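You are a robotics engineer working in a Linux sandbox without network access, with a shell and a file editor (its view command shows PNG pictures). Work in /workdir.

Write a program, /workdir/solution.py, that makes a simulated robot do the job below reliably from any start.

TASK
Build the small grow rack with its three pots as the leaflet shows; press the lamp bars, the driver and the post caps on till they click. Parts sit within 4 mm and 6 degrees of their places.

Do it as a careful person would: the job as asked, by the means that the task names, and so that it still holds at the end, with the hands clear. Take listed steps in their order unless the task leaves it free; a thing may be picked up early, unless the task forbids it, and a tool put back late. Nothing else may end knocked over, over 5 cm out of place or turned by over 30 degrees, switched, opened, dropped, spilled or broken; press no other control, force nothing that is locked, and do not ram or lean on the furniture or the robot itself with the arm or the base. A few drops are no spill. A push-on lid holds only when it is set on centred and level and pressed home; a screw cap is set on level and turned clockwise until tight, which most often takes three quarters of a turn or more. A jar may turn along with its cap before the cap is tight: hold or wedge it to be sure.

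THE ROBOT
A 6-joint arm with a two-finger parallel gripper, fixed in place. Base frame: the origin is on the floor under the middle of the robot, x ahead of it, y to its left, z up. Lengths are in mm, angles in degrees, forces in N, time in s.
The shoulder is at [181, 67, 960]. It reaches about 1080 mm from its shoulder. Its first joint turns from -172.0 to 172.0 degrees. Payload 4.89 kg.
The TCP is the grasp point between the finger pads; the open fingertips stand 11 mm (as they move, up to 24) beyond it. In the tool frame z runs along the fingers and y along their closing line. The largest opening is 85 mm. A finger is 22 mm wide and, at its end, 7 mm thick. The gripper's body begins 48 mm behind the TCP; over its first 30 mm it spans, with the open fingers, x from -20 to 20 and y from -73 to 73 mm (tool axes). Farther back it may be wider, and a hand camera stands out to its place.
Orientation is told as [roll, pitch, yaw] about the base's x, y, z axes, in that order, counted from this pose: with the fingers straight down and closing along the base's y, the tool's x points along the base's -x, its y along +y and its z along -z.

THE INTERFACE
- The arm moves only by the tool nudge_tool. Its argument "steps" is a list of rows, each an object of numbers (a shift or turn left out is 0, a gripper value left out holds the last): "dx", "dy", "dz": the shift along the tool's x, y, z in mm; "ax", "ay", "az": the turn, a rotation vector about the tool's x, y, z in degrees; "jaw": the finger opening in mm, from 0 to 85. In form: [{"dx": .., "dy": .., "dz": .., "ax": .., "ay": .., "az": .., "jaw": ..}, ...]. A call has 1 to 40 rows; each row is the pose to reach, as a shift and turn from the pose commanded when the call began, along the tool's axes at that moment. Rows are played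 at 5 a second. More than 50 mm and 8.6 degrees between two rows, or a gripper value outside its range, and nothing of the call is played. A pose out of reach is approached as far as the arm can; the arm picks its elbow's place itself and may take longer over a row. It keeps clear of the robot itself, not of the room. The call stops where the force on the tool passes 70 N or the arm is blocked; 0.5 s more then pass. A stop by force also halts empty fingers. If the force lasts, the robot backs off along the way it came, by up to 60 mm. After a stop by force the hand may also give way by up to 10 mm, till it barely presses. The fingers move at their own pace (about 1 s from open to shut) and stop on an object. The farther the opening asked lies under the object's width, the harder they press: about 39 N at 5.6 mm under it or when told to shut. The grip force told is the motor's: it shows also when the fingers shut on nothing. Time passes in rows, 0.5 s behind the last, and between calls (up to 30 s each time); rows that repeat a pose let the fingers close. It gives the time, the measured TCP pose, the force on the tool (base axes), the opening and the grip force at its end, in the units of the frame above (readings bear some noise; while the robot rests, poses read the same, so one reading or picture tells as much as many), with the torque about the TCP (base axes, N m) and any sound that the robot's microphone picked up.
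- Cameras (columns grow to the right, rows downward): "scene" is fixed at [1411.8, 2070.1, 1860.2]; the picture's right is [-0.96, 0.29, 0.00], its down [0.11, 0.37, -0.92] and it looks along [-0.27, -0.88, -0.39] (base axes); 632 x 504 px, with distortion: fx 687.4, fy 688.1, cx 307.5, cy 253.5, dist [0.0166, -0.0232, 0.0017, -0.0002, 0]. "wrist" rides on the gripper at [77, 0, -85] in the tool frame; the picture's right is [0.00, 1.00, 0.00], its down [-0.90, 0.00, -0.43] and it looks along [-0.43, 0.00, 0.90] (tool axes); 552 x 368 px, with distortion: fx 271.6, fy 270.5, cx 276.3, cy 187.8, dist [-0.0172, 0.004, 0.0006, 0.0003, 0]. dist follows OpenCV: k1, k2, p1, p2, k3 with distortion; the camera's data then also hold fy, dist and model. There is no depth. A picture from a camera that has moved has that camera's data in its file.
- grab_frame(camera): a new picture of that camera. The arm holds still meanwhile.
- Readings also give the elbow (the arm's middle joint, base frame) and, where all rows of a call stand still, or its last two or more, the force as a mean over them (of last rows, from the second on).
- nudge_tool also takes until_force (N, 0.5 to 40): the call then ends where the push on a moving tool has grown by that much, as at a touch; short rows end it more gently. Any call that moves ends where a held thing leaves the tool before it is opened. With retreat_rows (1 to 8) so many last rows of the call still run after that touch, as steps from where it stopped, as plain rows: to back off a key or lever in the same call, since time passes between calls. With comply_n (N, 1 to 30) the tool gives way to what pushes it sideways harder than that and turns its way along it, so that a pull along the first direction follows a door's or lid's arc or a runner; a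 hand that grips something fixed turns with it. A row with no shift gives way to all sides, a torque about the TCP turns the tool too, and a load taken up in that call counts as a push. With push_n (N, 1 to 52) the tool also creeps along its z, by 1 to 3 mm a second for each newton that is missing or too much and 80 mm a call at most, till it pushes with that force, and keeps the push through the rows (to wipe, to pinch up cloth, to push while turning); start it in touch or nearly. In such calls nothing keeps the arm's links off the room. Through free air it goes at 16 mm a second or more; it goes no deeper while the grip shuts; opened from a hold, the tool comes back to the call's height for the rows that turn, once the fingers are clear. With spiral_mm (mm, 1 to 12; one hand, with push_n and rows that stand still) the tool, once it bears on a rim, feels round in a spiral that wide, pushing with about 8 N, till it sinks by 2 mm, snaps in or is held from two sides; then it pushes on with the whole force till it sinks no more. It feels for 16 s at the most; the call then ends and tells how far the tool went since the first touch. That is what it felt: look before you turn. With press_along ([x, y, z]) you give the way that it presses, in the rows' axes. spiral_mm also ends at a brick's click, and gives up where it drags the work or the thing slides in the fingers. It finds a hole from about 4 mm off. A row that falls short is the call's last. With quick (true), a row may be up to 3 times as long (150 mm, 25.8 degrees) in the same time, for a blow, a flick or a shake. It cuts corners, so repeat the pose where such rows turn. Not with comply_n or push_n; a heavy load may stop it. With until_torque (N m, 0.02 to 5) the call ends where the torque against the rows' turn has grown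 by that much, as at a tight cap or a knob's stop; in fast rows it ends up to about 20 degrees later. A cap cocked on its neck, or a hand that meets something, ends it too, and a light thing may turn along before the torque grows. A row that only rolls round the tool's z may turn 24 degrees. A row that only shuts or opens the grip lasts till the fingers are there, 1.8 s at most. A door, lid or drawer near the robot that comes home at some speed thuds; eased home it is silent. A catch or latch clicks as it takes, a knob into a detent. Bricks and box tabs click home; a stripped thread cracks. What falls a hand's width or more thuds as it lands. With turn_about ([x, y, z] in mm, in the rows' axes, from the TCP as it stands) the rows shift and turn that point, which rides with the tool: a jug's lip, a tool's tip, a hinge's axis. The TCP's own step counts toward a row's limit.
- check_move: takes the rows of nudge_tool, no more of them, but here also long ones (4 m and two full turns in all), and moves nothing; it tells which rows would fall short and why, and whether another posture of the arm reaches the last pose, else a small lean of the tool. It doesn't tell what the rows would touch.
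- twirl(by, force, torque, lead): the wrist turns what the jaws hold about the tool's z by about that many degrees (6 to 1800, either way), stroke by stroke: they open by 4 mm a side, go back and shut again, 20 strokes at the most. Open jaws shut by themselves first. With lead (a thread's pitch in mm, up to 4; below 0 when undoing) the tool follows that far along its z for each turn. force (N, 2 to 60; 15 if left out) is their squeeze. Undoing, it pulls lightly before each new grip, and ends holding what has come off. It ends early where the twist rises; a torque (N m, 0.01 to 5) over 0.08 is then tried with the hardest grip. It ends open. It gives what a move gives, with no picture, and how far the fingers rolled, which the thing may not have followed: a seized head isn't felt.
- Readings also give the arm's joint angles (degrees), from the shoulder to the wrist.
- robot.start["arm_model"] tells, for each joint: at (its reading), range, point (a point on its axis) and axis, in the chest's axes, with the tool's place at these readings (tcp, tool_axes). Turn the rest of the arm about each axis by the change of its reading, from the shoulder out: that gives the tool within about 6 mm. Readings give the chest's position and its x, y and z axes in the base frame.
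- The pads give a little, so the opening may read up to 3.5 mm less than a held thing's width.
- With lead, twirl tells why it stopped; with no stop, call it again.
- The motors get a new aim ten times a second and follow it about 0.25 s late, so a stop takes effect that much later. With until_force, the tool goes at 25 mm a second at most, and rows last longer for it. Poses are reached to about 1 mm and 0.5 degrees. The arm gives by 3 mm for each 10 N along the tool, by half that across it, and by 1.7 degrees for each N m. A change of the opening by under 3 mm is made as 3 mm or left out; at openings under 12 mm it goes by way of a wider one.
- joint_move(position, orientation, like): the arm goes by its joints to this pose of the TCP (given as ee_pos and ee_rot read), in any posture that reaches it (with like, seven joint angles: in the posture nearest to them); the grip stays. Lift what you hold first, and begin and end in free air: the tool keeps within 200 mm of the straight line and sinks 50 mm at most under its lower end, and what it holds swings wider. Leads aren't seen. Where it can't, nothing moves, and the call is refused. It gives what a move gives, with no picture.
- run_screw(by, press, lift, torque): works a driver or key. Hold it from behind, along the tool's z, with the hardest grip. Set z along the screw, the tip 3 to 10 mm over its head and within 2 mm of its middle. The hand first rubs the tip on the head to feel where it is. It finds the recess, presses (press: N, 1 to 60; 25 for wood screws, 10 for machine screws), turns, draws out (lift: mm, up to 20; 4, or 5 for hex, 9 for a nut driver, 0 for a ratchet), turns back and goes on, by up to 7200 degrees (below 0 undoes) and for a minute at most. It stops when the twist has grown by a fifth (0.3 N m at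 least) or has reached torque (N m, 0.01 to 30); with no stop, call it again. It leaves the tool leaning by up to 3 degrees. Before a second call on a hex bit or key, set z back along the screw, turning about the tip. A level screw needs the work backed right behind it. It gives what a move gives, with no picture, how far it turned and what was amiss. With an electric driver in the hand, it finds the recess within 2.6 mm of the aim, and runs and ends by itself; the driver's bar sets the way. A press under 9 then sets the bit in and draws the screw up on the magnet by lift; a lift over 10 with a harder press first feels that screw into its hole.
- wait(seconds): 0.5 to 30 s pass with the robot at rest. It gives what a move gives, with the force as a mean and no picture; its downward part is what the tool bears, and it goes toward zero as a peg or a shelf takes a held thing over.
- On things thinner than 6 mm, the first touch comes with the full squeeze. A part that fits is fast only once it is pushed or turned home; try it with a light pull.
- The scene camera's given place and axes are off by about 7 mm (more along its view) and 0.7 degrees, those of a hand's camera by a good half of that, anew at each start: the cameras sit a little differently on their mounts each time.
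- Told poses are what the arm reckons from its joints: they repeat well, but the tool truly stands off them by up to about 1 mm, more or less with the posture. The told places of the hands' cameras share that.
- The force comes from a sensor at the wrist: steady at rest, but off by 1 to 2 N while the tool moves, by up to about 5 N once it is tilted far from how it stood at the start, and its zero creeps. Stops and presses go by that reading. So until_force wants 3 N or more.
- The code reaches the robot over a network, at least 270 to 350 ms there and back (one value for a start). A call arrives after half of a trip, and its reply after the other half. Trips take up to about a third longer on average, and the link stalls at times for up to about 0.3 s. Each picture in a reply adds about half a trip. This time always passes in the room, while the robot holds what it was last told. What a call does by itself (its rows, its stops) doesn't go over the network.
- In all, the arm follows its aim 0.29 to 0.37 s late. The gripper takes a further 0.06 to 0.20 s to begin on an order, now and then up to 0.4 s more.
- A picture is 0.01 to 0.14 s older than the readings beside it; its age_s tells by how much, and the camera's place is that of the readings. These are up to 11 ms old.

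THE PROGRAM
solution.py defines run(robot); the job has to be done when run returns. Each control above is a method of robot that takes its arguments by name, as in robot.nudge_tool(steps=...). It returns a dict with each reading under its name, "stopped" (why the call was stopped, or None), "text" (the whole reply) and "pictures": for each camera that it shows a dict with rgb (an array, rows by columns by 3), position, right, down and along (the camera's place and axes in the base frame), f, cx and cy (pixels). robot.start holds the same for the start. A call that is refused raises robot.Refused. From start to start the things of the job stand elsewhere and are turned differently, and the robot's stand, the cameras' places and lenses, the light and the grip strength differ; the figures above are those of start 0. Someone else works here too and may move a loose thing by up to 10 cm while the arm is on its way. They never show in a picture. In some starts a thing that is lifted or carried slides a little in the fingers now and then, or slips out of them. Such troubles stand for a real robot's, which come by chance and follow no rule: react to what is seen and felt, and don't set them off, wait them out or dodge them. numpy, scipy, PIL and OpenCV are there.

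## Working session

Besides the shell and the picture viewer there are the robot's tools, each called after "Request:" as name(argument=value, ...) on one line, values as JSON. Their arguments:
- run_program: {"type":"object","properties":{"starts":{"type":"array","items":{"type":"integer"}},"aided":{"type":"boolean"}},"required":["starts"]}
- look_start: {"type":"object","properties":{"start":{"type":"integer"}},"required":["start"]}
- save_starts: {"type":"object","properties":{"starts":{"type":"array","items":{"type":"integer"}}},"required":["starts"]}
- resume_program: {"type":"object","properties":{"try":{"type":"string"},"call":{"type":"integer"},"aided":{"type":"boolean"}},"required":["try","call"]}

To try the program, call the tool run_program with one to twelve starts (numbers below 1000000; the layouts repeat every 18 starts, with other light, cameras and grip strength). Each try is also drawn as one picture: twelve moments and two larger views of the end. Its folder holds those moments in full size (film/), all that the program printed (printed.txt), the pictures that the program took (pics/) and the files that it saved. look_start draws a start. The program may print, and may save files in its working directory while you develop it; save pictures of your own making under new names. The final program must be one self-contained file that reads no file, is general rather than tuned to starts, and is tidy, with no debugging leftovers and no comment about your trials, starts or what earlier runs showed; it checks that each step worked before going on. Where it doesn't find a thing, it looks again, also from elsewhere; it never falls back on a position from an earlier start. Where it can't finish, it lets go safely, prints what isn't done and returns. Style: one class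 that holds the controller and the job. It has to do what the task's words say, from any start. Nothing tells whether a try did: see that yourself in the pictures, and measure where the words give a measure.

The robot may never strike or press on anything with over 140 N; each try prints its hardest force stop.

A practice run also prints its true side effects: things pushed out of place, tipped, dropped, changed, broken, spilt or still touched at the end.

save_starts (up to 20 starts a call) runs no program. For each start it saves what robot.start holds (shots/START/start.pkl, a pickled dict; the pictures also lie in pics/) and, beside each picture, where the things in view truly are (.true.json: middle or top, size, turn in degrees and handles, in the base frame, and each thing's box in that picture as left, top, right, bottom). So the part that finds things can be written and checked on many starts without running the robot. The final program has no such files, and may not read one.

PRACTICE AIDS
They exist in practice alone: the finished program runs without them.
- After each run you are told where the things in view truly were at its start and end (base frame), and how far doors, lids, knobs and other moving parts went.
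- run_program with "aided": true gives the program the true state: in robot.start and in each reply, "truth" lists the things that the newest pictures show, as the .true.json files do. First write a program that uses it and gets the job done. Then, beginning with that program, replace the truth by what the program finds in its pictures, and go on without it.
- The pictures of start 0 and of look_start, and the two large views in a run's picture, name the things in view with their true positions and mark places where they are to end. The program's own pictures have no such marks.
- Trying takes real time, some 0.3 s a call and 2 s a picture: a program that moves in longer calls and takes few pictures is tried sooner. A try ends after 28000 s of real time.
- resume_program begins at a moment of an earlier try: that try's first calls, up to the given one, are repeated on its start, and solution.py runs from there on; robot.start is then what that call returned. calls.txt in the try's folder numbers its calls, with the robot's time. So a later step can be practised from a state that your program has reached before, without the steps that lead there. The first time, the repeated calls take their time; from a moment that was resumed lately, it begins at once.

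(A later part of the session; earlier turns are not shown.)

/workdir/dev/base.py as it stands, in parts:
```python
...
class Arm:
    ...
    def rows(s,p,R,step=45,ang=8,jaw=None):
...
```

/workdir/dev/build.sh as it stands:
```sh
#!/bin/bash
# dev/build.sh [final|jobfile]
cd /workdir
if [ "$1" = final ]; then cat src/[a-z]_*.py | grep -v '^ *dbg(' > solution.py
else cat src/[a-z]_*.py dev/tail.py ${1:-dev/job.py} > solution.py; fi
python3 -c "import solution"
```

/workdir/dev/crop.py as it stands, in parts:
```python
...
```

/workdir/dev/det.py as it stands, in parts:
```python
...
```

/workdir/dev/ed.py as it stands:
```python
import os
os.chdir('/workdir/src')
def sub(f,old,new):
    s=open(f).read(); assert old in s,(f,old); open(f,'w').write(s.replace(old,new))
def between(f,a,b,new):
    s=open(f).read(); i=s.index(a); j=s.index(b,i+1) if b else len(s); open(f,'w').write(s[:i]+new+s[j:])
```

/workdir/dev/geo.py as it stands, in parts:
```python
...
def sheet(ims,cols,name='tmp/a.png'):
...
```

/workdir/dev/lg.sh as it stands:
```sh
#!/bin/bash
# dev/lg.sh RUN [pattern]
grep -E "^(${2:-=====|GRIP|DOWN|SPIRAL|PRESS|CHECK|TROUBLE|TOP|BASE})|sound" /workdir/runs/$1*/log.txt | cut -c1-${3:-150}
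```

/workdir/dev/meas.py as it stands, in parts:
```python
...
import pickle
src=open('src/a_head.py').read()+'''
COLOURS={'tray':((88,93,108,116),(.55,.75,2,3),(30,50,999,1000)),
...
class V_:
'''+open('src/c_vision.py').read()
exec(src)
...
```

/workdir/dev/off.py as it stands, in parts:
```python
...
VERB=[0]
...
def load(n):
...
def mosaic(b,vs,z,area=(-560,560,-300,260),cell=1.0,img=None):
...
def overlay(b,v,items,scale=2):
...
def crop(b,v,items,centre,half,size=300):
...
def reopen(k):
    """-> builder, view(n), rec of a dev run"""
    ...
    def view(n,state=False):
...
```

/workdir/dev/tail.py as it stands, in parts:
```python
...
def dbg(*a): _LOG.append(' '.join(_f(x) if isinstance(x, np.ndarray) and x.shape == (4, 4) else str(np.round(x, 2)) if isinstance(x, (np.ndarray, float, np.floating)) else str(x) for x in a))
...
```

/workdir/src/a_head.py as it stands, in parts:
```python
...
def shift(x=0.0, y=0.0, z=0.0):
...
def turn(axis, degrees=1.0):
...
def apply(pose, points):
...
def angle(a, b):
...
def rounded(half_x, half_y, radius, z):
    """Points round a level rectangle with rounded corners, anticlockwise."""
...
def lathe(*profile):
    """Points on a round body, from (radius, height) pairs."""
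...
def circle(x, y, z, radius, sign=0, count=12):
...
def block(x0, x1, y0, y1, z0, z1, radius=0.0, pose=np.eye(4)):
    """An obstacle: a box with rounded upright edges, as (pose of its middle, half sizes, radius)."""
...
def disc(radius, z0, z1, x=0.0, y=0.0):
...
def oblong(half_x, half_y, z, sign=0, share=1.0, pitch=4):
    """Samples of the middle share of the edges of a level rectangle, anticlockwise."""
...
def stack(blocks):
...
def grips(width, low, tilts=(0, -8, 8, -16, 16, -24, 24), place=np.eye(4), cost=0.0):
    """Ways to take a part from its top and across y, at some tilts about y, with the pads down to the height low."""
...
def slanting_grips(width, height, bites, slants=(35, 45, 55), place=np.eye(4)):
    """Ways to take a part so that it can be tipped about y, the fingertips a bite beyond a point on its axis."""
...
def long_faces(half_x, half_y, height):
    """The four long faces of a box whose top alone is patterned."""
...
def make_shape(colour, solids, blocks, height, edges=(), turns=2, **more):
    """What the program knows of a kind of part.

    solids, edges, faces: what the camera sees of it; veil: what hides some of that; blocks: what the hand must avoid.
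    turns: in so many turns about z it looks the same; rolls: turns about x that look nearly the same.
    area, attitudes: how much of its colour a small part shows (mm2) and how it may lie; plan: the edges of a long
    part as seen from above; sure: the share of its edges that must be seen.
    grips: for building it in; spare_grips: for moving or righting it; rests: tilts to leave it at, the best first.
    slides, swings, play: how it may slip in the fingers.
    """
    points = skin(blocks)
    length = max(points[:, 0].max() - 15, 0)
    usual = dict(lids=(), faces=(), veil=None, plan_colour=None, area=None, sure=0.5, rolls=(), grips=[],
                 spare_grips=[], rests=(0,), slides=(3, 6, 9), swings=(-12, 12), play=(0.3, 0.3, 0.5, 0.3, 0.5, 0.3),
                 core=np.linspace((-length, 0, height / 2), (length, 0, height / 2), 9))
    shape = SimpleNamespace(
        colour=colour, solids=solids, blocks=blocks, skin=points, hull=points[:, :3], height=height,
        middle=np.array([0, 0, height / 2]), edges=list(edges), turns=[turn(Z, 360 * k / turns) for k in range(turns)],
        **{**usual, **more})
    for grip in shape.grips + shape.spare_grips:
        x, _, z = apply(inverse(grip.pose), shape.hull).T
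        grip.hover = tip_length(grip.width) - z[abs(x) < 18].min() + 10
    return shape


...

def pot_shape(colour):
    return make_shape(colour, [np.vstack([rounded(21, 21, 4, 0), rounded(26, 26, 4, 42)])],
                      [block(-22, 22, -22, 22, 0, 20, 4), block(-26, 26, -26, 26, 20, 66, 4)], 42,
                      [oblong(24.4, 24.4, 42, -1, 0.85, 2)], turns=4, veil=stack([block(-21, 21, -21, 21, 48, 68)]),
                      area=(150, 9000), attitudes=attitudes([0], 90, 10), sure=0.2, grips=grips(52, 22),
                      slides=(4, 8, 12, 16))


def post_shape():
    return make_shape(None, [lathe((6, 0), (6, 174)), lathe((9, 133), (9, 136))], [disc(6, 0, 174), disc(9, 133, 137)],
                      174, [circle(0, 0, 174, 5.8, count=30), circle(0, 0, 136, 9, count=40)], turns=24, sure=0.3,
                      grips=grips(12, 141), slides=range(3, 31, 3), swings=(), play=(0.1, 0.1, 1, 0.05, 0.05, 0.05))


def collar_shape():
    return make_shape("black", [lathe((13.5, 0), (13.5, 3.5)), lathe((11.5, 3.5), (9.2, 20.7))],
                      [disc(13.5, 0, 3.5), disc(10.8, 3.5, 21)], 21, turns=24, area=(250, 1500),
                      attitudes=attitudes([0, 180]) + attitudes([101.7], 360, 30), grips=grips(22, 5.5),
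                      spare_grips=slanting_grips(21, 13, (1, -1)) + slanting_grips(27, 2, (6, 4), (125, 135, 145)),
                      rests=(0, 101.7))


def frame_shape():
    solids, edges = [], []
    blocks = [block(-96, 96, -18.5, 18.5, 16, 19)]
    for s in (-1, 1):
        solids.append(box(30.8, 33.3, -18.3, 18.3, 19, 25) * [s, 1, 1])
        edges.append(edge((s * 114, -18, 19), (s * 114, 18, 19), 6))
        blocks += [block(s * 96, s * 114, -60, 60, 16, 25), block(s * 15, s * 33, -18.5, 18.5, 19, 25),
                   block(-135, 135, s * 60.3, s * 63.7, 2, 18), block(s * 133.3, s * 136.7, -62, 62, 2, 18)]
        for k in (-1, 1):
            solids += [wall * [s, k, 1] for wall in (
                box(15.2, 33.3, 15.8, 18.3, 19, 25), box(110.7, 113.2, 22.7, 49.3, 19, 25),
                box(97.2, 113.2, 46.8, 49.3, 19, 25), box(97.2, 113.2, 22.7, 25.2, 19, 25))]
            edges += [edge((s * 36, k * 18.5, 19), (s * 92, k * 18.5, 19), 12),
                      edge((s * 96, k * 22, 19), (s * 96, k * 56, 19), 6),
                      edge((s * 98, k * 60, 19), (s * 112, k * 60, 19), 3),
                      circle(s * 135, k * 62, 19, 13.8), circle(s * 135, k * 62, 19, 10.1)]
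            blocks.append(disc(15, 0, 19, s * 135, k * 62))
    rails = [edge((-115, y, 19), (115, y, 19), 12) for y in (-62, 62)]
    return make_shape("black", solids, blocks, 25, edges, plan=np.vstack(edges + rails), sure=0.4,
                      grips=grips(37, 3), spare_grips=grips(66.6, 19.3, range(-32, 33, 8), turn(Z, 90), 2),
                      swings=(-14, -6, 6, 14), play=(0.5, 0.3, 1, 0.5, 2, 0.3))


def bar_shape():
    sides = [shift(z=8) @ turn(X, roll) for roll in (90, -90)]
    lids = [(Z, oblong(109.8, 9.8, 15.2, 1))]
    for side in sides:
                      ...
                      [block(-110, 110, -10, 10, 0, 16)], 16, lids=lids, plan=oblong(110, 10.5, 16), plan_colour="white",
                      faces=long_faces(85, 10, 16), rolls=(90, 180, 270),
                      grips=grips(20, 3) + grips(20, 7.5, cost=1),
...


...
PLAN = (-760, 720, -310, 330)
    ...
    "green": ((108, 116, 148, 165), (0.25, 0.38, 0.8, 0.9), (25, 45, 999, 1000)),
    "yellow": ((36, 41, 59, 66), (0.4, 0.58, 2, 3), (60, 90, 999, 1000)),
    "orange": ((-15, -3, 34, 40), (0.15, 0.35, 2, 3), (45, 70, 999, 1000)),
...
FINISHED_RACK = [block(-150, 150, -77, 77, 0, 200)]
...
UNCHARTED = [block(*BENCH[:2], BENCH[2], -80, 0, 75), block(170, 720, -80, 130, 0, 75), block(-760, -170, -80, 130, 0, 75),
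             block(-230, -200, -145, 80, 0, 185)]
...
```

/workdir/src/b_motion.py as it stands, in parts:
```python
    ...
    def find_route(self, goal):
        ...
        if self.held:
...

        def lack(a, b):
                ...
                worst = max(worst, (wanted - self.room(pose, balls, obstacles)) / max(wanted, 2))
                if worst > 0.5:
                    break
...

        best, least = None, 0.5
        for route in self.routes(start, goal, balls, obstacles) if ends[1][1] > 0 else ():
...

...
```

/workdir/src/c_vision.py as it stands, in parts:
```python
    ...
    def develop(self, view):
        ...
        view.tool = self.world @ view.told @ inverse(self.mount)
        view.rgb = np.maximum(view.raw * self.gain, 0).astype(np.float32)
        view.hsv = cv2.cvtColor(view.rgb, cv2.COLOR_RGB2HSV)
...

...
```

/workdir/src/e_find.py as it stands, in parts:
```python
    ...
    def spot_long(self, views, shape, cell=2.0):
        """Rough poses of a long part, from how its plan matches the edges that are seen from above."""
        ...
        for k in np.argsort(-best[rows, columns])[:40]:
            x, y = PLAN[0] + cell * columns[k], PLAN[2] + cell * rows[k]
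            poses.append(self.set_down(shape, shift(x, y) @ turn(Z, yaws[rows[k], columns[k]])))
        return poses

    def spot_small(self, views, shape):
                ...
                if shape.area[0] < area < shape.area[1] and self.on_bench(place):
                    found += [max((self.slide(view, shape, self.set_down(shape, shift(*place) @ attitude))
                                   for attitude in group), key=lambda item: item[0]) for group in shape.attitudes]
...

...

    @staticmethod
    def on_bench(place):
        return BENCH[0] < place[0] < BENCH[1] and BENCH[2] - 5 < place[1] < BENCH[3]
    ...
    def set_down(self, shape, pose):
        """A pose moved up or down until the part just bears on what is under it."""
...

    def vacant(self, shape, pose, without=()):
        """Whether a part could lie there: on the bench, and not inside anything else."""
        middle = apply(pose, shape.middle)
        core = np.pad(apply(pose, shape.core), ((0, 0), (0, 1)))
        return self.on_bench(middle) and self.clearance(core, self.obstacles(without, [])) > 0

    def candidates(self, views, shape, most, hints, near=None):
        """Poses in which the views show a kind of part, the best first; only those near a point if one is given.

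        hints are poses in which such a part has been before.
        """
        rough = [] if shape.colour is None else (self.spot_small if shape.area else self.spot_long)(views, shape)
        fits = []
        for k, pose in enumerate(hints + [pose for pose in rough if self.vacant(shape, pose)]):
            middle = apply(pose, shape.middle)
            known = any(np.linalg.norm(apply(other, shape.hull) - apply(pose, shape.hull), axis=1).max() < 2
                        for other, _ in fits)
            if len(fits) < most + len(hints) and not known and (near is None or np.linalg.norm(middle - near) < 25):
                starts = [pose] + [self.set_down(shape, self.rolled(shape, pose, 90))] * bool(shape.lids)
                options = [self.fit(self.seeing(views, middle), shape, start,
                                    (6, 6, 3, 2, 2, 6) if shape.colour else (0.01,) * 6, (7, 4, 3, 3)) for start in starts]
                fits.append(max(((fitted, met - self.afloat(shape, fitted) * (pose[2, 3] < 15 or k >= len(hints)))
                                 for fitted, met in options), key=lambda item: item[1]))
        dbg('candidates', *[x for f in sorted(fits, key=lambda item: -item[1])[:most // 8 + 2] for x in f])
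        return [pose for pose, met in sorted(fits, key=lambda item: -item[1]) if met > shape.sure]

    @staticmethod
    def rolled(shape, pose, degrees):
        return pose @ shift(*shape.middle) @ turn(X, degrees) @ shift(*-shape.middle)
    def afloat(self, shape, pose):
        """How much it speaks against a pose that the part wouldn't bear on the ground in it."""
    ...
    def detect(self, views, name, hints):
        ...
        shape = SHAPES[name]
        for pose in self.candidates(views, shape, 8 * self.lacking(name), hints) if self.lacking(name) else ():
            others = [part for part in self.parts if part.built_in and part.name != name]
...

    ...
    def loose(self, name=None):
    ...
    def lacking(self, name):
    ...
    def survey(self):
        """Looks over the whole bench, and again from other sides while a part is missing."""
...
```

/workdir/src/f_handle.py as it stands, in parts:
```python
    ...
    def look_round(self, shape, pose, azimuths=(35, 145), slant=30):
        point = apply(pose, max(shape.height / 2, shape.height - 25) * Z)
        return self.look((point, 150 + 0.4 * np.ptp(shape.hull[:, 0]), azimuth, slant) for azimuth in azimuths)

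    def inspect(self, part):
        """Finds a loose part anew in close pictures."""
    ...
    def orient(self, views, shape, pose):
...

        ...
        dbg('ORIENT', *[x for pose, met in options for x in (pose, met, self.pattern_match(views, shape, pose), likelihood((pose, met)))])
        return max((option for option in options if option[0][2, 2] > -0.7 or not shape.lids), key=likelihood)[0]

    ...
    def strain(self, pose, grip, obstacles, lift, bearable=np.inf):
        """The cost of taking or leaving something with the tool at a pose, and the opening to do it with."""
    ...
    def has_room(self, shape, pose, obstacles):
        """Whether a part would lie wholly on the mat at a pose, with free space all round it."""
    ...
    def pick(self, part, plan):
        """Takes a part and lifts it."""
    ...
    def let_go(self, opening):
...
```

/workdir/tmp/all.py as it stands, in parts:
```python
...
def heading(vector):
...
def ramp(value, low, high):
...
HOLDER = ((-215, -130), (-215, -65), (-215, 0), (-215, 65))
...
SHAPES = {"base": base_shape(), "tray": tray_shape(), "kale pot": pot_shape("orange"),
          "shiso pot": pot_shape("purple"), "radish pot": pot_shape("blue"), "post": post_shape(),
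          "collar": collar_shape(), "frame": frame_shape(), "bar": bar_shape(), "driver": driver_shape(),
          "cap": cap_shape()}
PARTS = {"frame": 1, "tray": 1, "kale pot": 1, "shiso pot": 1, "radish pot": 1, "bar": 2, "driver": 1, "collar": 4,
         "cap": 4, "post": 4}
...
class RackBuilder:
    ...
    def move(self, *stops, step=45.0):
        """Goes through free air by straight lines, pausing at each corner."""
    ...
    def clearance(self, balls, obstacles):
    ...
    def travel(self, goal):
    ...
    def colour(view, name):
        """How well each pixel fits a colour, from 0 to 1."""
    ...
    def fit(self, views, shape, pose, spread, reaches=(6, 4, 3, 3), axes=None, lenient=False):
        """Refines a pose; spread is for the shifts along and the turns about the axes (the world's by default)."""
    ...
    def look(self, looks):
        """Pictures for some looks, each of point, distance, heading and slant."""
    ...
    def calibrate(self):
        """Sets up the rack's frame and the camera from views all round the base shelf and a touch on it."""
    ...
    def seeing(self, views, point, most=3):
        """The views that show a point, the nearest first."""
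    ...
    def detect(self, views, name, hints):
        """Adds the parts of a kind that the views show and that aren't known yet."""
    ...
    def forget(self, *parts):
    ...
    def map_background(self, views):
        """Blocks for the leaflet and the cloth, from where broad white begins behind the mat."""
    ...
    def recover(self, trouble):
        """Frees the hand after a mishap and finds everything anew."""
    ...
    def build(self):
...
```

View /workdir/tmp/a.png

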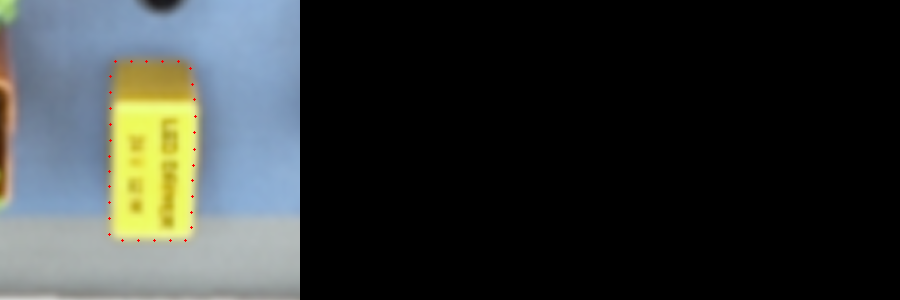

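```bash
cd /workdir && python3 - <<'E'
exec(open('dev/ed.py').read())
sub('c_vision.py','view.rgb = np.maximum(view.raw * self.gain, 0).astype(np.float32)','view.rgb = np.clip(view.raw * self.gain, 0, 255 * self.gain.min()).astype(np.float32)')
sub('a_head.py','((36, 41, 59, 66)','((36, 41, 62, 68)')
sub('f_handle.py','150 + 0.4 * np.ptp(shape.hull[:, 0])','140 + 0.45 * np.ptp(shape.hull, axis=0).max()')
sub('b_motion.py','if worst > 0.5:','if worst > 0.75:')
sub('b_motion.py','best, least = None, 0.5','best, least = None, 0.75')
sub('a_head.py','grips=grips(37, 3), spare_grips=grips(66.6, 19.3, range(-32, 33, 8), turn(Z, 90), 2),','grips=grips(37, 3) + grips(66.6, 19.3, range(-32, 33, 8), turn(Z, 90), 4),')
E
export OMP_NUM_THREADS=1 OPENBLAS_NUM_THREADS=1; python3 dev/det.py "range(9)" > tmp/o1 & python3 dev/det.py "range(9,18)" > tmp/o2; wait; cat tmp/o1 tmp/o2 | sed -e 's/ bar tilt \([0-9]*\/[0-9]*\)[^u]*up_y [-0-9.]*/ b\1/g'; python3 - <<'E'
exec(open('dev/off.py').read())
b,vs,tr=load(14); bg=b.map_background(vs[4:9])
print([(round(p[0,3]),round(p[1,3]-h[1])) for p,h,r in bg[1::3]])
geo.sheet([crop(b,v,[],np.array([-55,150,8.]),70) for v in b.seeing(vs,np.array([-55,150,8.]))],3)
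E
```

```text
0: b12/13 b0/0 cap(-126,128,lying) 8.5s
1: b0/0 b0/0 8.1s
2: b0/0 b90/90 8.2s
3: b0/0 b0/0 8.0s
4: b0/0 b0/0 8.2s
5: b0/0 b91/90 8.3s
6: b0/0 b90/90 9.0s
7: b0/0 b0/0 cap(24,-240,lying) 8.7s
8: b0/0 b0/0 cap MISSING1 8.4s
9: b0/0 b0/0 8.6s
10: b2/2 b0/0 cap(-134,-234,lying) 7.7s
11: b0/0 b0/0 8.4s
12: b0/0 b0/0 7.9s
13: b0/0 b0/0 8.1s
14: b0/0 b0/0 cap(-49,151,lying) cap(223,-233,lying) 8.7s
15: b0/0 b0/0 cap(-124,-243,lying) 9.2s
16: b0/0 b0/0 9.1s
17: b0/0 b0/0 8.8s
[(-260, 190), (-220, 190), (-180, 222), (-140, 222), (-100, 210), (-60, 210), (20, 174), (60, 174), (100, 178), (140, 178), (180, 178), (220, 182), (260, 182), (300, 186), (340, 186), (380, 186)]
```

View /workdir/tmp/a.png

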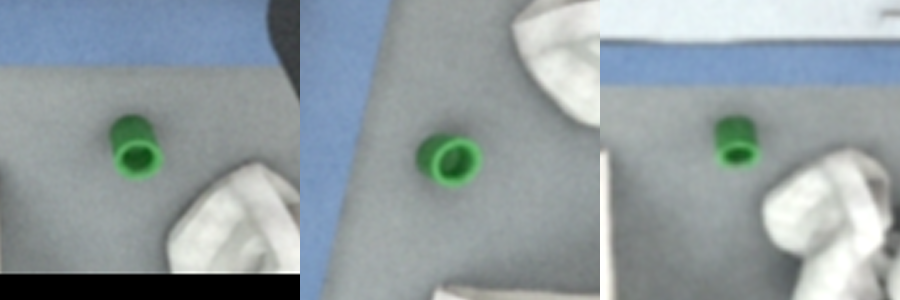

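```bash
cd /workdir && python3 - <<'E'
exec(open('dev/ed.py').read())
between('a_head.py','def pot_shape(','def collar_shape(','''def pot_shape(colour):
    plants = block(-21, 21, -21, 21, 48, 68)
    steps = [block(-half, half, -half, half, z, z + 10.5, 4) for half, z in zip((22, 23.3, 24.6, 26), (0, 10.5, 21, 31.5))]
    return make_shape(colour, [np.vstack([rounded(21, 21, 4, 0), rounded(26, 26, 4, 42)])],
                      steps + [block(-25, 25, -25, 25, 42, 66, 4)], 42, turns=4, veil=stack([plants]),
                      lids=[(Z, oblong(24.4, 24.4, 42, -1, 0.85, 2))], area=(150, 9000), sure=0.2,
                      attitudes=attitudes([0], 90, 10) + attitudes([83.2], 360, 15), grips=grips(52, 22),
                      spare_grips=slanting_grips(52, 32, (14, 10)), slides=(4, 8, 12, 16))


def post_shape():
    return make_shape(None, [lathe((6, 0), (6, 174)), lathe((9, 133), (9, 136))], [disc(6, 0, 174), disc(9, 133, 137)],
                      174, lids=[(Z, circle(0, 0, 174, 5.8, count=30)), (Z, circle(0, 0, 136, 9, count=40))], turns=24,
                      sure=0.3, core=np.linspace(40 * Z, 160 * Z, 9), plan=oblong(87, 6.5, 8),
                      attitudes=[turn(Y, 88.7), turn(Z, 180) @ turn(Y, 88.7)],
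                      grips=grips(12, 141) + slanting_grips(12, 90, (-1, -2.5), (40, 45, 50)),
                      slides=range(3, 31, 3), swings=(), play=(0.1, 0.1, 1, 0.05, 0.05, 0.05))


''')
sub('a_head.py','faces=long_faces(85, 10, 16), rolls=(90, 180, 270),','attitudes=[np.eye(4), turn(X, 90)], faces=long_faces(85, 10, 16), rolls=(90, 180, 270),')
sub('a_head.py','sure=0.5, rolls=(), grips=[],','sure=0.5, rolls=(), grips=[], attitudes=[np.eye(4)],')
sub('e_find.py','''            x, y = PLAN[0] + cell * columns[k], PLAN[2] + cell * rows[k]
            poses.append(self.set_down(shape, shift(x, y) @ turn(Z, yaws[rows[k], columns[k]])))
''','''            place = shift(PLAN[0] + cell * columns[k], PLAN[2] + cell * rows[k]) @ turn(Z, yaws[rows[k], columns[k]])
            poses += [self.set_down(shape, place @ attitude @ shift(*-shape.middle)) for attitude in shape.attitudes]
''')
sub('e_find.py','''self.set_down(shape, shift(*place) @ attitude))''','''self.set_down(shape, shift(*place) @ attitude @ shift(*-shape.middle)))''')
sub('f_handle.py','option[0][2, 2] > -0.7 or not shape.lids','option[0][2, 2] > -0.7 or shape.area')
E
cat > dev/job_mess.py <<'E'
def tip(b, part, tilt=24, over=42):
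    sh = part.shape
    b.inspect(part)
    takes = [t for t in b.takes(sh, part.pose, sh.grips[:7], b.obstacles([part]))]
    takes.sort(key=lambda t: -round(angle(t.grip.pose[:3, 2], -Z)))
    obstacles = b.obstacles([part], FINISHED_RACK)
    rng = np.random.default_rng(len(_LOG))
    for _ in range(3000):
        take = takes[rng.integers(min(2, len(takes)))]
        T = take.grip.pose; t = angle(T[:3, 2], -Z)
        P = shift(rng.uniform(-400, 420), rng.uniform(-200, 80)) @ turn(Z, rng.uniform(0, 360))
        sign = rng.choice([-1, 1]); axis = T[:3, 1]
        goal = b.set_down(sh, P @ turn(axis, sign * (t + over)) @ shift(*-sh.middle))
        flat = b.set_down(sh, P @ turn(axis, sign * 88) @ shift(*-sh.middle))
        if angle((goal @ T)[:3, 2], -Z) < over + 2 and b.has_room(sh, flat, obstacles):
            goal = shift(z=10) @ goal
            cost, release = b.strain(goal @ T, take.grip, b.obstacles([part]), 30)
            if cost < np.inf:
                b.pick(part, SimpleNamespace(**vars(take), total=0, end=goal, release=release))
                b.travel(shift(z=20) @ goal @ T); b.move(goal @ T, step=8); b.let_go(release); part.pose = flat
                dbg('TIPPED', part.name, flat); return
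def job(b, rec):
    b.calibrate(); b.survey()
    for name in MESS:
        try: tip(b, [p for p in b.loose(name) if p.pose[2, 2] > 0.9][0])
        except b.Failed as e: b.recover(e)
    if COLLECT:
        dbg('COLLECT')
        b.uncharted = UNCHARTED
        b.look(((x, -90, 0), 360, 90, 18) for x in (-420, -210, 0, 210, 420))
        for p in b.loose():
            if p.pose[2, 2] < 0.9:
                dbg('CLOSE', p.name, p.pose); m = apply(p.pose, p.shape.middle); b.look([(m, 230, 35, 25), (m, 230, 145, 25), (m, 230, 110, 0)])
        return
    b.calibrate = lambda: None
    b.build()
E
(echo "MESS=['post','post','kale pot','shiso pot','radish pot','collar','collar','cap','driver']; COLLECT=True"; cat dev/job_mess.py) > tmp/j.py; dev/build.sh tmp/j.py
```

```text
(no output)
```

Request:
run_program(starts=[13,3])

```text
start 13: the program ran to its end; ended at 649 s after 267 calls; force stops 0; side effects: none; picture: runs/024_start13/film.png
truly, at the start (base frame, mm): drip tray middle [346.0, -580.0, 758.0], turned -45.0 degrees; kale pot middle [481.0, -573.0, 780.0], turned -138.0 degrees; shiso pot middle [354.0, -445.0, 780.0], turned -135.0 degrees; radish pot middle [417.0, -509.0, 780.0], turned -132.0 degrees; chrome post middle [711.0, -95.0, 835.0], turned -135.0 degrees; tapered collar middle [365.0, -342.0, 758.0], turned -124.0 degrees; chrome post middle [757.0, -141.0, 835.0], turned -135.0 degrees; tapered collar middle [465.0, -370.0, 758.0], turned -34.0 degrees; chrome post middle [803.0, -187.0, 835.0], turned -135.0 degrees; tapered collar middle [461.0, -444.0, 758.0], turned -135.0 degrees; chrome post middle [849.0, -233.0, 835.0], turned -135.0 degrees; tapered collar middle [503.0, -486.0, 758.0], turned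 -135.0 degrees; lamp frame middle [909.0, -52.0, 760.0], turned 148.0 degrees; lamp bar middle [559.0, -247.0, 763.0], turned -135.0 degrees; lamp bar middle [520.0, -209.0, 763.0], turned -135.0 degrees; clip-on driver middle [552.0, -537.0, 762.0], turned -45.0 degrees
truly, at the end (base frame, mm): drip tray middle [346.0, -580.0, 758.0], turned -45.0 degrees; kale pot middle [493.0, -568.0, 773.0], turned 40.0 degrees; shiso pot middle [375.0, -404.0, 773.0], turned 82.0 degrees; radish pot middle [415.0, -486.0, 773.0], turned 162.0 degrees; chrome post middle [828.0, -128.0, 756.0], turned 41.0 degrees; tapered collar middle [376.0, -316.0, 758.0], turned 102.0 degrees; chrome post middle [757.0, -141.0, 835.0], turned -135.0 degrees; tapered collar middle [465.0, -370.0, 758.0], turned -34.0 degrees; chrome post middle [708.0, -8.0, 756.0], turned 144.0 degrees; tapered collar middle [461.0, -444.0, 758.0], turned -135.0 degrees; chrome post middle [849.0, -233.0, 835.0], turned -135.0 degrees; tapered collar middle [250.0, -460.0, 760.0], turned 149.0 degrees; lamp frame middle [909.0, -52.0, 760.0], turned 148.0 degrees; lamp bar middle [559.0, -247.0, 763.0], turned -135.0 degrees; lamp bar middle [520.0, -209.0, 763.0], turned -135.0 degrees; clip-on driver middle [536.0, -497.0, 763.0], turned -37.0 degrees

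start 3: the program ran to its end; ended at 579 s after 245 calls; force stops 0; side effects: none; picture: runs/024_start3/film.png
truly, at the start (base frame, mm): drip tray middle [363.0, -557.0, 756.0], turned -36.0 degrees; kale pot middle [528.0, -507.0, 780.0], turned 86.0 degrees; shiso pot middle [309.0, -366.0, 780.0], turned 159.0 degrees; radish pot middle [452.0, -385.0, 780.0], turned -137.0 degrees; chrome post middle [746.0, 11.0, 835.0], turned -135.0 degrees; tapered collar middle [412.0, -253.0, 758.0], turned -135.0 degrees; chrome post middle [792.0, -35.0, 835.0], turned -135.0 degrees; tapered collar middle [445.0, -223.0, 758.0], turned 59.0 degrees; chrome post middle [838.0, -81.0, 835.0], turned -135.0 degrees; tapered collar middle [496.0, -338.0, 758.0], turned -135.0 degrees; chrome post middle [884.0, -127.0, 835.0], turned -135.0 degrees; tapered collar middle [385.0, -347.0, 758.0], turned 24.0 degrees; lamp frame middle [940.0, 119.0, 760.0], turned 13.0 degrees; lamp bar middle [594.0, -141.0, 763.0], turned -135.0 degrees; lamp bar middle [555.0, -103.0, 763.0], turned -135.0 degrees; clip-on driver middle [573.0, -421.0, 762.0], turned 30.0 degrees
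truly, at the end (base frame, mm): drip tray middle [363.0, -557.0, 756.0], turned -36.0 degrees; kale pot middle [959.0, -23.0, 773.0], turned -9.0 degrees; shiso pot middle [292.0, -373.0, 773.0], turned -141.0 degrees; radish pot middle [432.0, -391.0, 773.0], turned 126.0 degrees; chrome post middle [746.0, 11.0, 835.0], turned -135.0 degrees; tapered collar middle [412.0, -253.0, 758.0], turned -135.0 degrees; chrome post middle [792.0, -35.0, 835.0], turned -135.0 degrees; tapered collar middle [445.0, -223.0, 758.0], turned 59.0 degrees; chrome post middle [412.0, -454.0, 756.0], turned -142.0 degrees; tapered collar middle [485.0, -426.0, 758.0], turned -149.0 degrees; chrome post middle [884.0, -127.0, 835.0], turned -135.0 degrees; tapered collar middle [473.0, -491.0, 758.0], turned 22.0 degrees; lamp frame middle [940.0, 119.0, 760.0], turned 13.0 degrees; lamp bar middle [594.0, -141.0, 763.0], turned -135.0 degrees; lamp bar middle [555.0, -103.0, 763.0], turned -135.0 degrees; clip-on driver middle [585.0, -414.0, 763.0], turned 125.0 degrees
```

```bash
cd /workdir && for s in 13 3; do dev/lg.sh 024_start$s 'TIPPED|TROUBLE|Trace|  File|[A-Za-z.]*Error' | tr '\n' ';'; echo; sed -n '/^COLLECT/,$p' runs/024_start$s/log.txt | grep -E "pic|CLOSE" | cut -c1-18 | tr -d '\n'; echo; done
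```

```text
TIPPED post [-266.4 77.6 6.0|-0.0 88.0 -93.6];TIPPED post [-374.3 -209.7 6.0|0.0 88.0 8.8];TIPPED kale pot [277.9 95.4 24.9|0.0 88.0 -93.8];TIPPED shiso pot [212.2 -121.2 24.9|0.0 88.0 -39.8];TIPPED radish pot [308.6 -40.9 24.9|-0.0 -88.0 27.1];TIPPED collar [389.4 -190.1 12.8|-0.0 -88.0 18.7];TIPPED collar [177.1 -205.3 12.8|-0.0 -88.0 -81.0];TIPPED cap [306.7 -172.0 10.0|-0.0 88.0 17.4];TIPPED driver [212.4 33.8 15.0|88.0 -0.0 -81.4];
  #199 pic  #201 pic  #203 pic  #205 pic  #207 picCLOSE cap [-178.3   #209 pic  #211 pic  #213 picCLOSE post [-266.4  #215 pic  #217 pic  #219 picCLOSE post [-374.3  #221 pic  #223 pic  #225 picCLOSE kale pot [27  #227 pic  #229 pic  #231 picCLOSE shiso pot [2  #233 pic  #235 pic  #237 picCLOSE radish pot [  #239 pic  #241 pic  #243 picCLOSE collar [389.  #245 pic  #247 pic  #249 picCLOSE collar [177.  #251 pic  #253 pic  #255 picCLOSE cap [306.7 -  #257 pic  #259 pic  #261 picCLOSE driver [212.  #263 pic  #265 pic  #267 pic
TIPPED post [359.8 64.9 6.0|0.0 -88.0 83.9];TIPPED kale pot [-376.2 16.0 24.9|-0.0 88.0 36.7];TIPPED shiso pot [335.1 -173.8 24.9|0.0 -88.0 174.0];TIPPED radish pot [248.4 -60.9 24.9|-0.0 88.0 -10.7];TIPPED collar [281.4 -0.2 12.8|0.0 88.0 45.3];TIPPED collar [330.3 36.8 12.8|0.0 -88.0 -35.3];TIPPED cap [-294.3 -197.7 10.0|-0.0 -88.0 8.8];TIPPED driver [177.1 61.9 15.0|88.0 0.0 80.7];
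  #189 pic  #191 pic  #193 pic  #195 pic  #197 picCLOSE post [359.8   #199 pic  #201 pic  #203 picCLOSE kale pot [-3  #205 pic  #207 pic  #209 picCLOSE shiso pot [3  #211 pic  #213 pic  #215 picCLOSE radish pot [  #217 pic  #219 pic  #221 picCLOSE collar [281.  #223 pic  #225 pic  #227 picCLOSE collar [330.  #229 pic  #231 pic  #233 picCLOSE cap [-294.3   #235 pic  #237 pic  #239 picCLOSE driver [177.  #241 pic  #243 pic  #245 pic
```

```bash
cd /workdir && cat > dev/mess.py <<'E'
# dev/mess.py RUN first_pic names [v]: survey detection on five recorded pictures
exec(open('dev/off.py').read())
b,view,R=reopen(sys.argv[1]); n0=int(sys.argv[2]); ns=[n for n in sorted(R['views']) if n>=n0][:5]
sv=[view(n) for n in ns]; before=b.loose(); b.forget(*before); VERB[0]=len(sys.argv)>4
for name in PARTS:
    v=VERB[0]; VERB[0]=v and name in sys.argv[3].split(',')
    b.detect(sv,name,[shift(x,y) for x,y in HOLDER] if name=='post' else []); VERB[0]=v
im=mosaic(b,sv,8,(-600,560,-290,200)).copy()
for p in b.loose():
    for q in apply(p.pose,np.vstack(p.shape.solids)): cv2.circle(im,(int(q[0]+600),int(200-q[1])),0,(0,0,255),-1)
    if p.name in sys.argv[3].split(','): print(p.name,apply(p.pose,p.shape.middle).round(),'tilt',round(angle(p.pose[:3,2],Z)),'up',round(heading(p.pose[:3,2])))
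cv2.imwrite(f'tmp/m_{sys.argv[1][-2:]}.png',im)
E
export OMP_NUM_THREADS=1 OPENBLAS_NUM_THREADS=1; N="post,kale pot,shiso pot,radish pot,collar,cap,driver"; python3 dev/mess.py 024_start13 199 "$N" > tmp/o1 & python3 dev/mess.py 024_start3 189 "$N" > tmp/o2; wait; paste tmp/o1 tmp/o2; python3 -c "
import cv2,numpy as np; cv2.imwrite('tmp/a.png',np.vstack([cv2.imread('tmp/m_13.png'),cv2.imread('tmp/m_t3.png')]))"
```

```text
kale pot [274.  60.  24.] tilt 83 up -94	kale pot [-348.   36.   24.] tilt 83 up 36
shiso pot [ 234. -141.   24.] tilt 84 up -54	shiso pot [ 368. -178.   24.] tilt 82 up -6
radish pot [280. -58.  24.] tilt 83 up -153	radish pot [282. -67.  24.] tilt 82 up -10
driver [192.  32.  13.] tilt 0 up -40	driver [199.  58.  13.] tilt 2 up -23
collar [ 369. -198.   12.] tilt 102 up -160	collar [279.  -6.  11.] tilt 0 up -93
collar [ 178. -211.   11.] tilt 0 up 105	collar [333.  32.  11.] tilt 0 up -49
collar [209. -60.  10.] tilt 1 up -78	collar [ 164. -176.   10.] tilt 0 up -107
collar [ 153. -110.   10.] tilt 0 up -125	collar [ 209. -180.   10.] tilt 0 up -131
cap [ 254. -222.    9.] tilt 1 up 162	cap [ 197. -221.   10.] tilt 1 up 86
cap [ 155. -151.    9.] tilt 0 up -39	cap [ 138. -122.    9.] tilt 0 up -53
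cap [ 333. -163.   11.] tilt 0 up 44	cap [-154. -126.    9.] tilt 1 up -53
cap [-175.  -40.    8.] tilt 0 up 47	cap [-307. -199.   10.] tilt 90 up 7
	post [-215. -130.   87.] tilt 0 up -6
```

View /workdir/tmp/a.png

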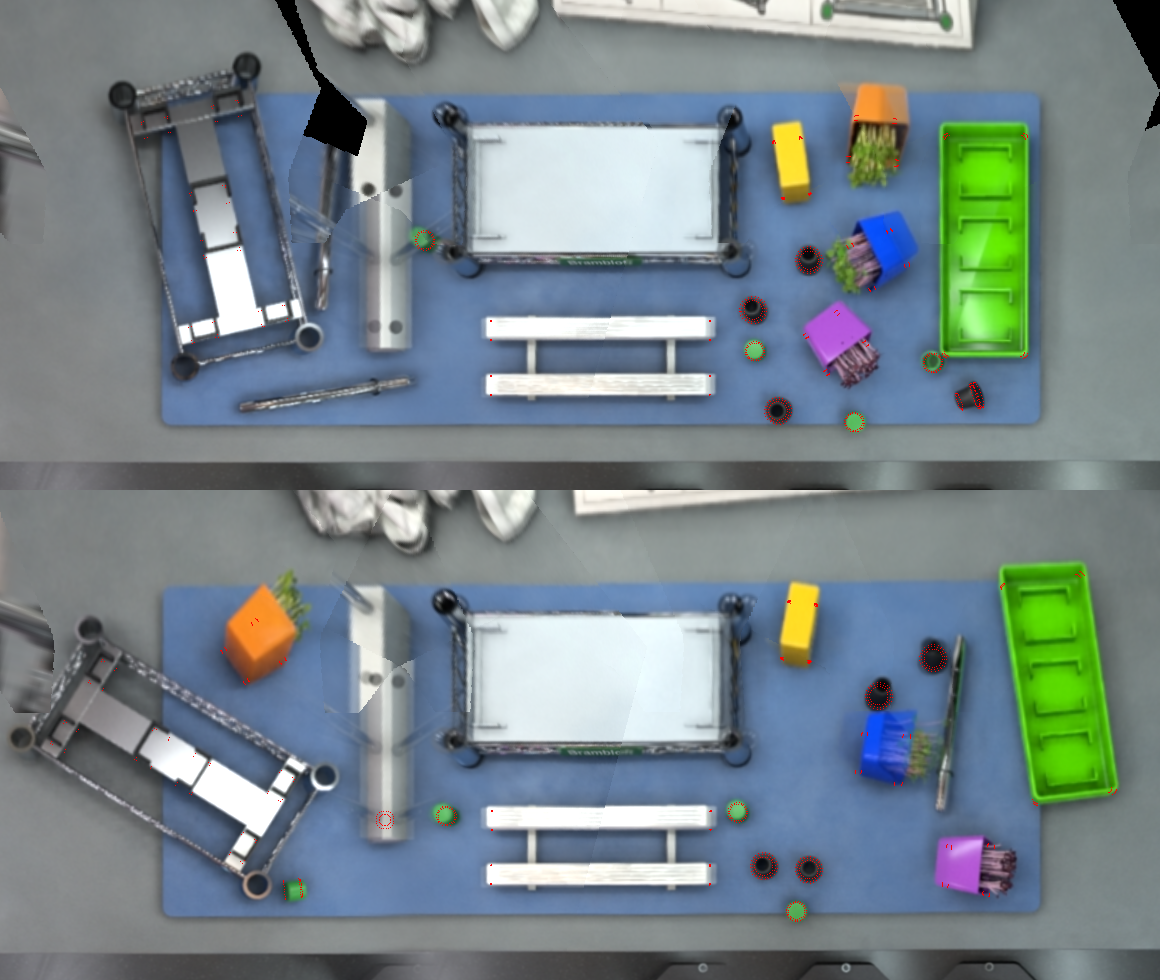

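```bash
cd /workdir && python3 - <<'E'
exec(open('dev/ed.py').read())
between('e_find.py','    def vacant(','    @staticmethod\n    def rolled','''    def vacant(self, shape, pose, without=()):
        """Whether a part could lie there: on the bench, and not inside anything else."""
        core = np.pad(apply(pose, shape.core), ((0, 0), (0, 1)))
        return self.on_bench(apply(pose, shape.middle)) and self.clearance(core, self.obstacles(without, [])) > 2

    def candidates(self, views, shape, most, hints, near=None):
        """Poses in which the views show a kind of part, the best first; only those near a point if one is given.

        hints are poses in which such a part has been before.
        """
        rough = (self.spot_small if shape.area else self.spot_long)(views, shape)
        fits = []
        for k, pose in enumerate(hints + [pose for pose in rough if self.vacant(shape, pose)]):
            middle = apply(pose, shape.middle)
            known = any(np.linalg.norm(apply(other, shape.hull) - apply(pose, shape.hull), axis=1).max() < 2
                        for other, _ in fits)
            if len(fits) < most + len(hints) and not known and (near is None or np.linalg.norm(middle - near) < 25):
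                spread = (0.01,) * 6 if self.in_holder(shape, pose) else (6, 6, 3, 2, 2, 6)
                fitted, met = self.fit(self.seeing(views, middle), shape, pose, spread, (7, 4, 3, 3))
                fits.append((fitted, met - self.afloat(shape, fitted) * (pose[2, 3] < 15 or k >= len(hints))))
        dbg('candidates', *[x for f in sorted(fits, key=lambda item: -item[1])[:most // 6 + 2] for x in f])
        return [pose for pose, met in sorted(fits, key=lambda item: -item[1]) if met > shape.sure]

    @staticmethod
    def in_holder(shape, pose):
        return shape is SHAPES["post"] and pose[2, 2] > 0.9

''')
sub('e_find.py','8 * self.lacking(name), hints)','12 * self.lacking(name), hints)')
E
cat > tmp/p.py <<'E'
exec(open('dev/off.py').read())
sh=SHAPES['post']
for run,n0 in (('024_start13',199),('024_start3',189),('020_start13',535),('020_start12',0),('020_start1',0)):
    b,view,R=reopen(run); 
    ns=[n for n in sorted(R['views']) if n>=n0][:5] if n0 else sorted(R['views'])[9:14]
    sv=[view(n) for n in ns]
    if n0: b.forget(*b.loose())
    for name in PARTS:
        if name!='post': b.detect(sv,name,[])
    print(run,'standing',[round(b.fit(b.seeing(sv,np.array([x,y,87.])),sh,shift(x,y),(.01,)*6,(3,))[1],2) for x,y in HOLDER])
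    rough=[p for p in b.spot_long(sv,sh) if b.vacant(sh,p)]; out=[]
    for p in rough[:24]:
        f,m=b.fit(b.seeing(sv,apply(p,sh.middle)),sh,p,(6,6,3,2,2,6),(7,4,3,3)); out.append((round(m-b.afloat(sh,f),2),apply(f,sh.middle).round().tolist(),round(heading(f[:3,2])),b.vacant(sh,f)))
    print(*sorted(out,reverse=True)[:7])
E
export OMP_NUM_THREADS=1 OPENBLAS_NUM_THREADS=1; python3 tmp/p.py | sed -e 's/np.float64//g; s/np.//g; s/\.0,/,/g'; python3 dev/crop.py 024_start13 "221:-287,-197,8,100;223:-287,-197,8,100;201:-215,-40,90,130;215:-272,-9,8,100" 320 4
```

```text
024_start13 standing [(0.22), (0.71), (0.12), 0.0]
((0.99), [-684, 76, 0.0], -17, True_) ((0.96), [-684, 76, 0.0], 164, True_) ((0.95), [-652, 67, 2.0], -16, True_) ((0.95), [-681, 89, 1.0], 164, True_) ((0.95), [-682, 101, 0.0], 161, True_) ((0.94), [-651, 66, 0.0], 164, True_) ((0.93), [-653, 81, 1.0], -16, True_)
024_start3 standing [(0.58), (0.65), (0.11), 0.0]
((0.92), [-687, 117, 3.0], -23, True_) ((0.86), [-683, 115, -1.0], 157, True_) ((0.84), [272, 217, 3.0], 3, True_) ((0.83), [24, -197, 15.0], 0, True_) ((0.83), [-679, 96, -1.0], 164, True_) ((0.83), [-681, 95, 1.0], -17, True_) ((0.82), [25, -197, 14.0], 180, True_)
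020_start13 standing [(0.13), (0.21), (0.1), 0.0]
((0.89), [-58, 210, -1.0], -175, True_) ((0.67), [283, 173, 1.0], -6, False_) ((0.63), [232, 178, 1.0], 176, False_) ((0.62), [214, 180, 1.0], 176, False_) ((0.59), [257, 175, 1.0], 176, False_) ((0.59), [194, 180, 2.0], 176, False_) ((0.58), [282, 173, 2.0], 176, False_)
020_start12 standing [(0.68), (0.75), (0.8), 0.0]
((0.94), [-677, 91, -0.0], -13, True_) ((0.85), [-22, -135, 16.0], 180, False_) ((0.85), [-678, 92, -0.0], 167, True_) ((0.84), [-650, 97, -1.0], -24, True_) ((0.84), [-651, 101, 1.0], 160, True_) ((0.81), [-682, 112, -1.0], -22, True_) ((0.78), [-682, 113, 0.0], 159, True_)
020_start1 standing [(0.76), (0.74), (0.76), 0.0]
((0.98), [-688, 80, 0.0], 163, True_) ((0.95), [-687, 78, -1.0], -17, True_) ((0.92), [-664, 90, -1.0], -22, True_) ((0.91), [-660, 70, -0.0], 164, True_) ((0.9), [-645, 65, -1.0], 164, True_) ((0.9), [-661, 70, 1.0], -17, True_) ((0.9), [-681, 76, 0.0], -16, True_)
```

View /workdir/tmp/a.png

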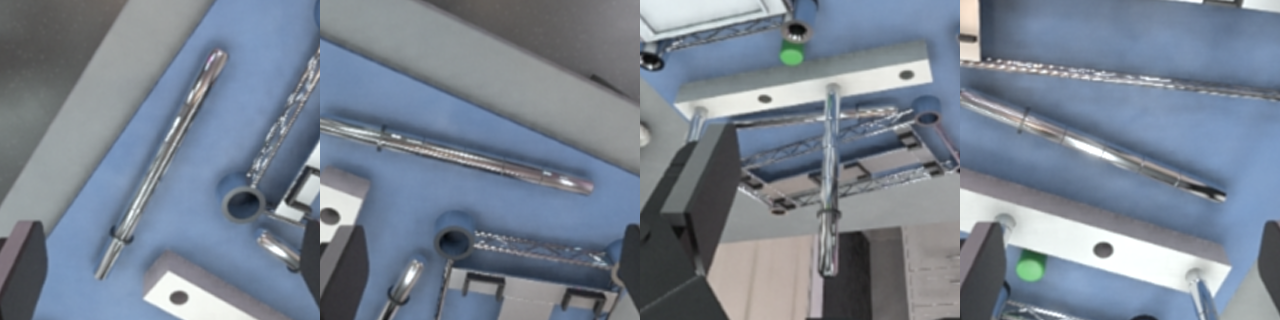

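```bash
cd /workdir && cat > tmp/p.py <<'E'
exec(open('dev/off.py').read())
b,view,R=reopen('024_start13'); ims=[]
def chrome(v):
    val=np.log(v.rgb+12); m=cv2.medianBlur(val,5)
    bg=np.dstack([cv2.medianBlur(np.clip(v.rgb[...,k],0,255).astype(np.uint8),31) for k in range(3)]).astype(np.float32)
    return ramp(abs(val-np.log(bg+12)).max(2),0.12,0.35)
for n in (199,221):
    v=view(n); ims+=[overlay(b,v,[],1), cv2.cvtColor((255*(1-b.colour(v,'mat'))).astype(np.uint8),cv2.COLOR_GRAY2BGR), cv2.cvtColor((255*chrome(v)).astype(np.uint8),cv2.COLOR_GRAY2BGR)]
    print(v.hsv[20,200],v.hsv[60,100])
geo.sheet([cv2.resize(i,None,fx=.8,fy=.8,interpolation=cv2.INTER_AREA) for i in ims],3)
E
python3 tmp/p.py
```

```text
[8.5619545e+01 1.6677361e-02 6.4626579e+01] [1.7580106e+02 4.5528300e-02 1.5004109e+02]
[3.5956184e+01 8.1586326e-03 7.3005714e+01] [1.8215138e+02 5.0468821e-02 9.2975571e+01]
```

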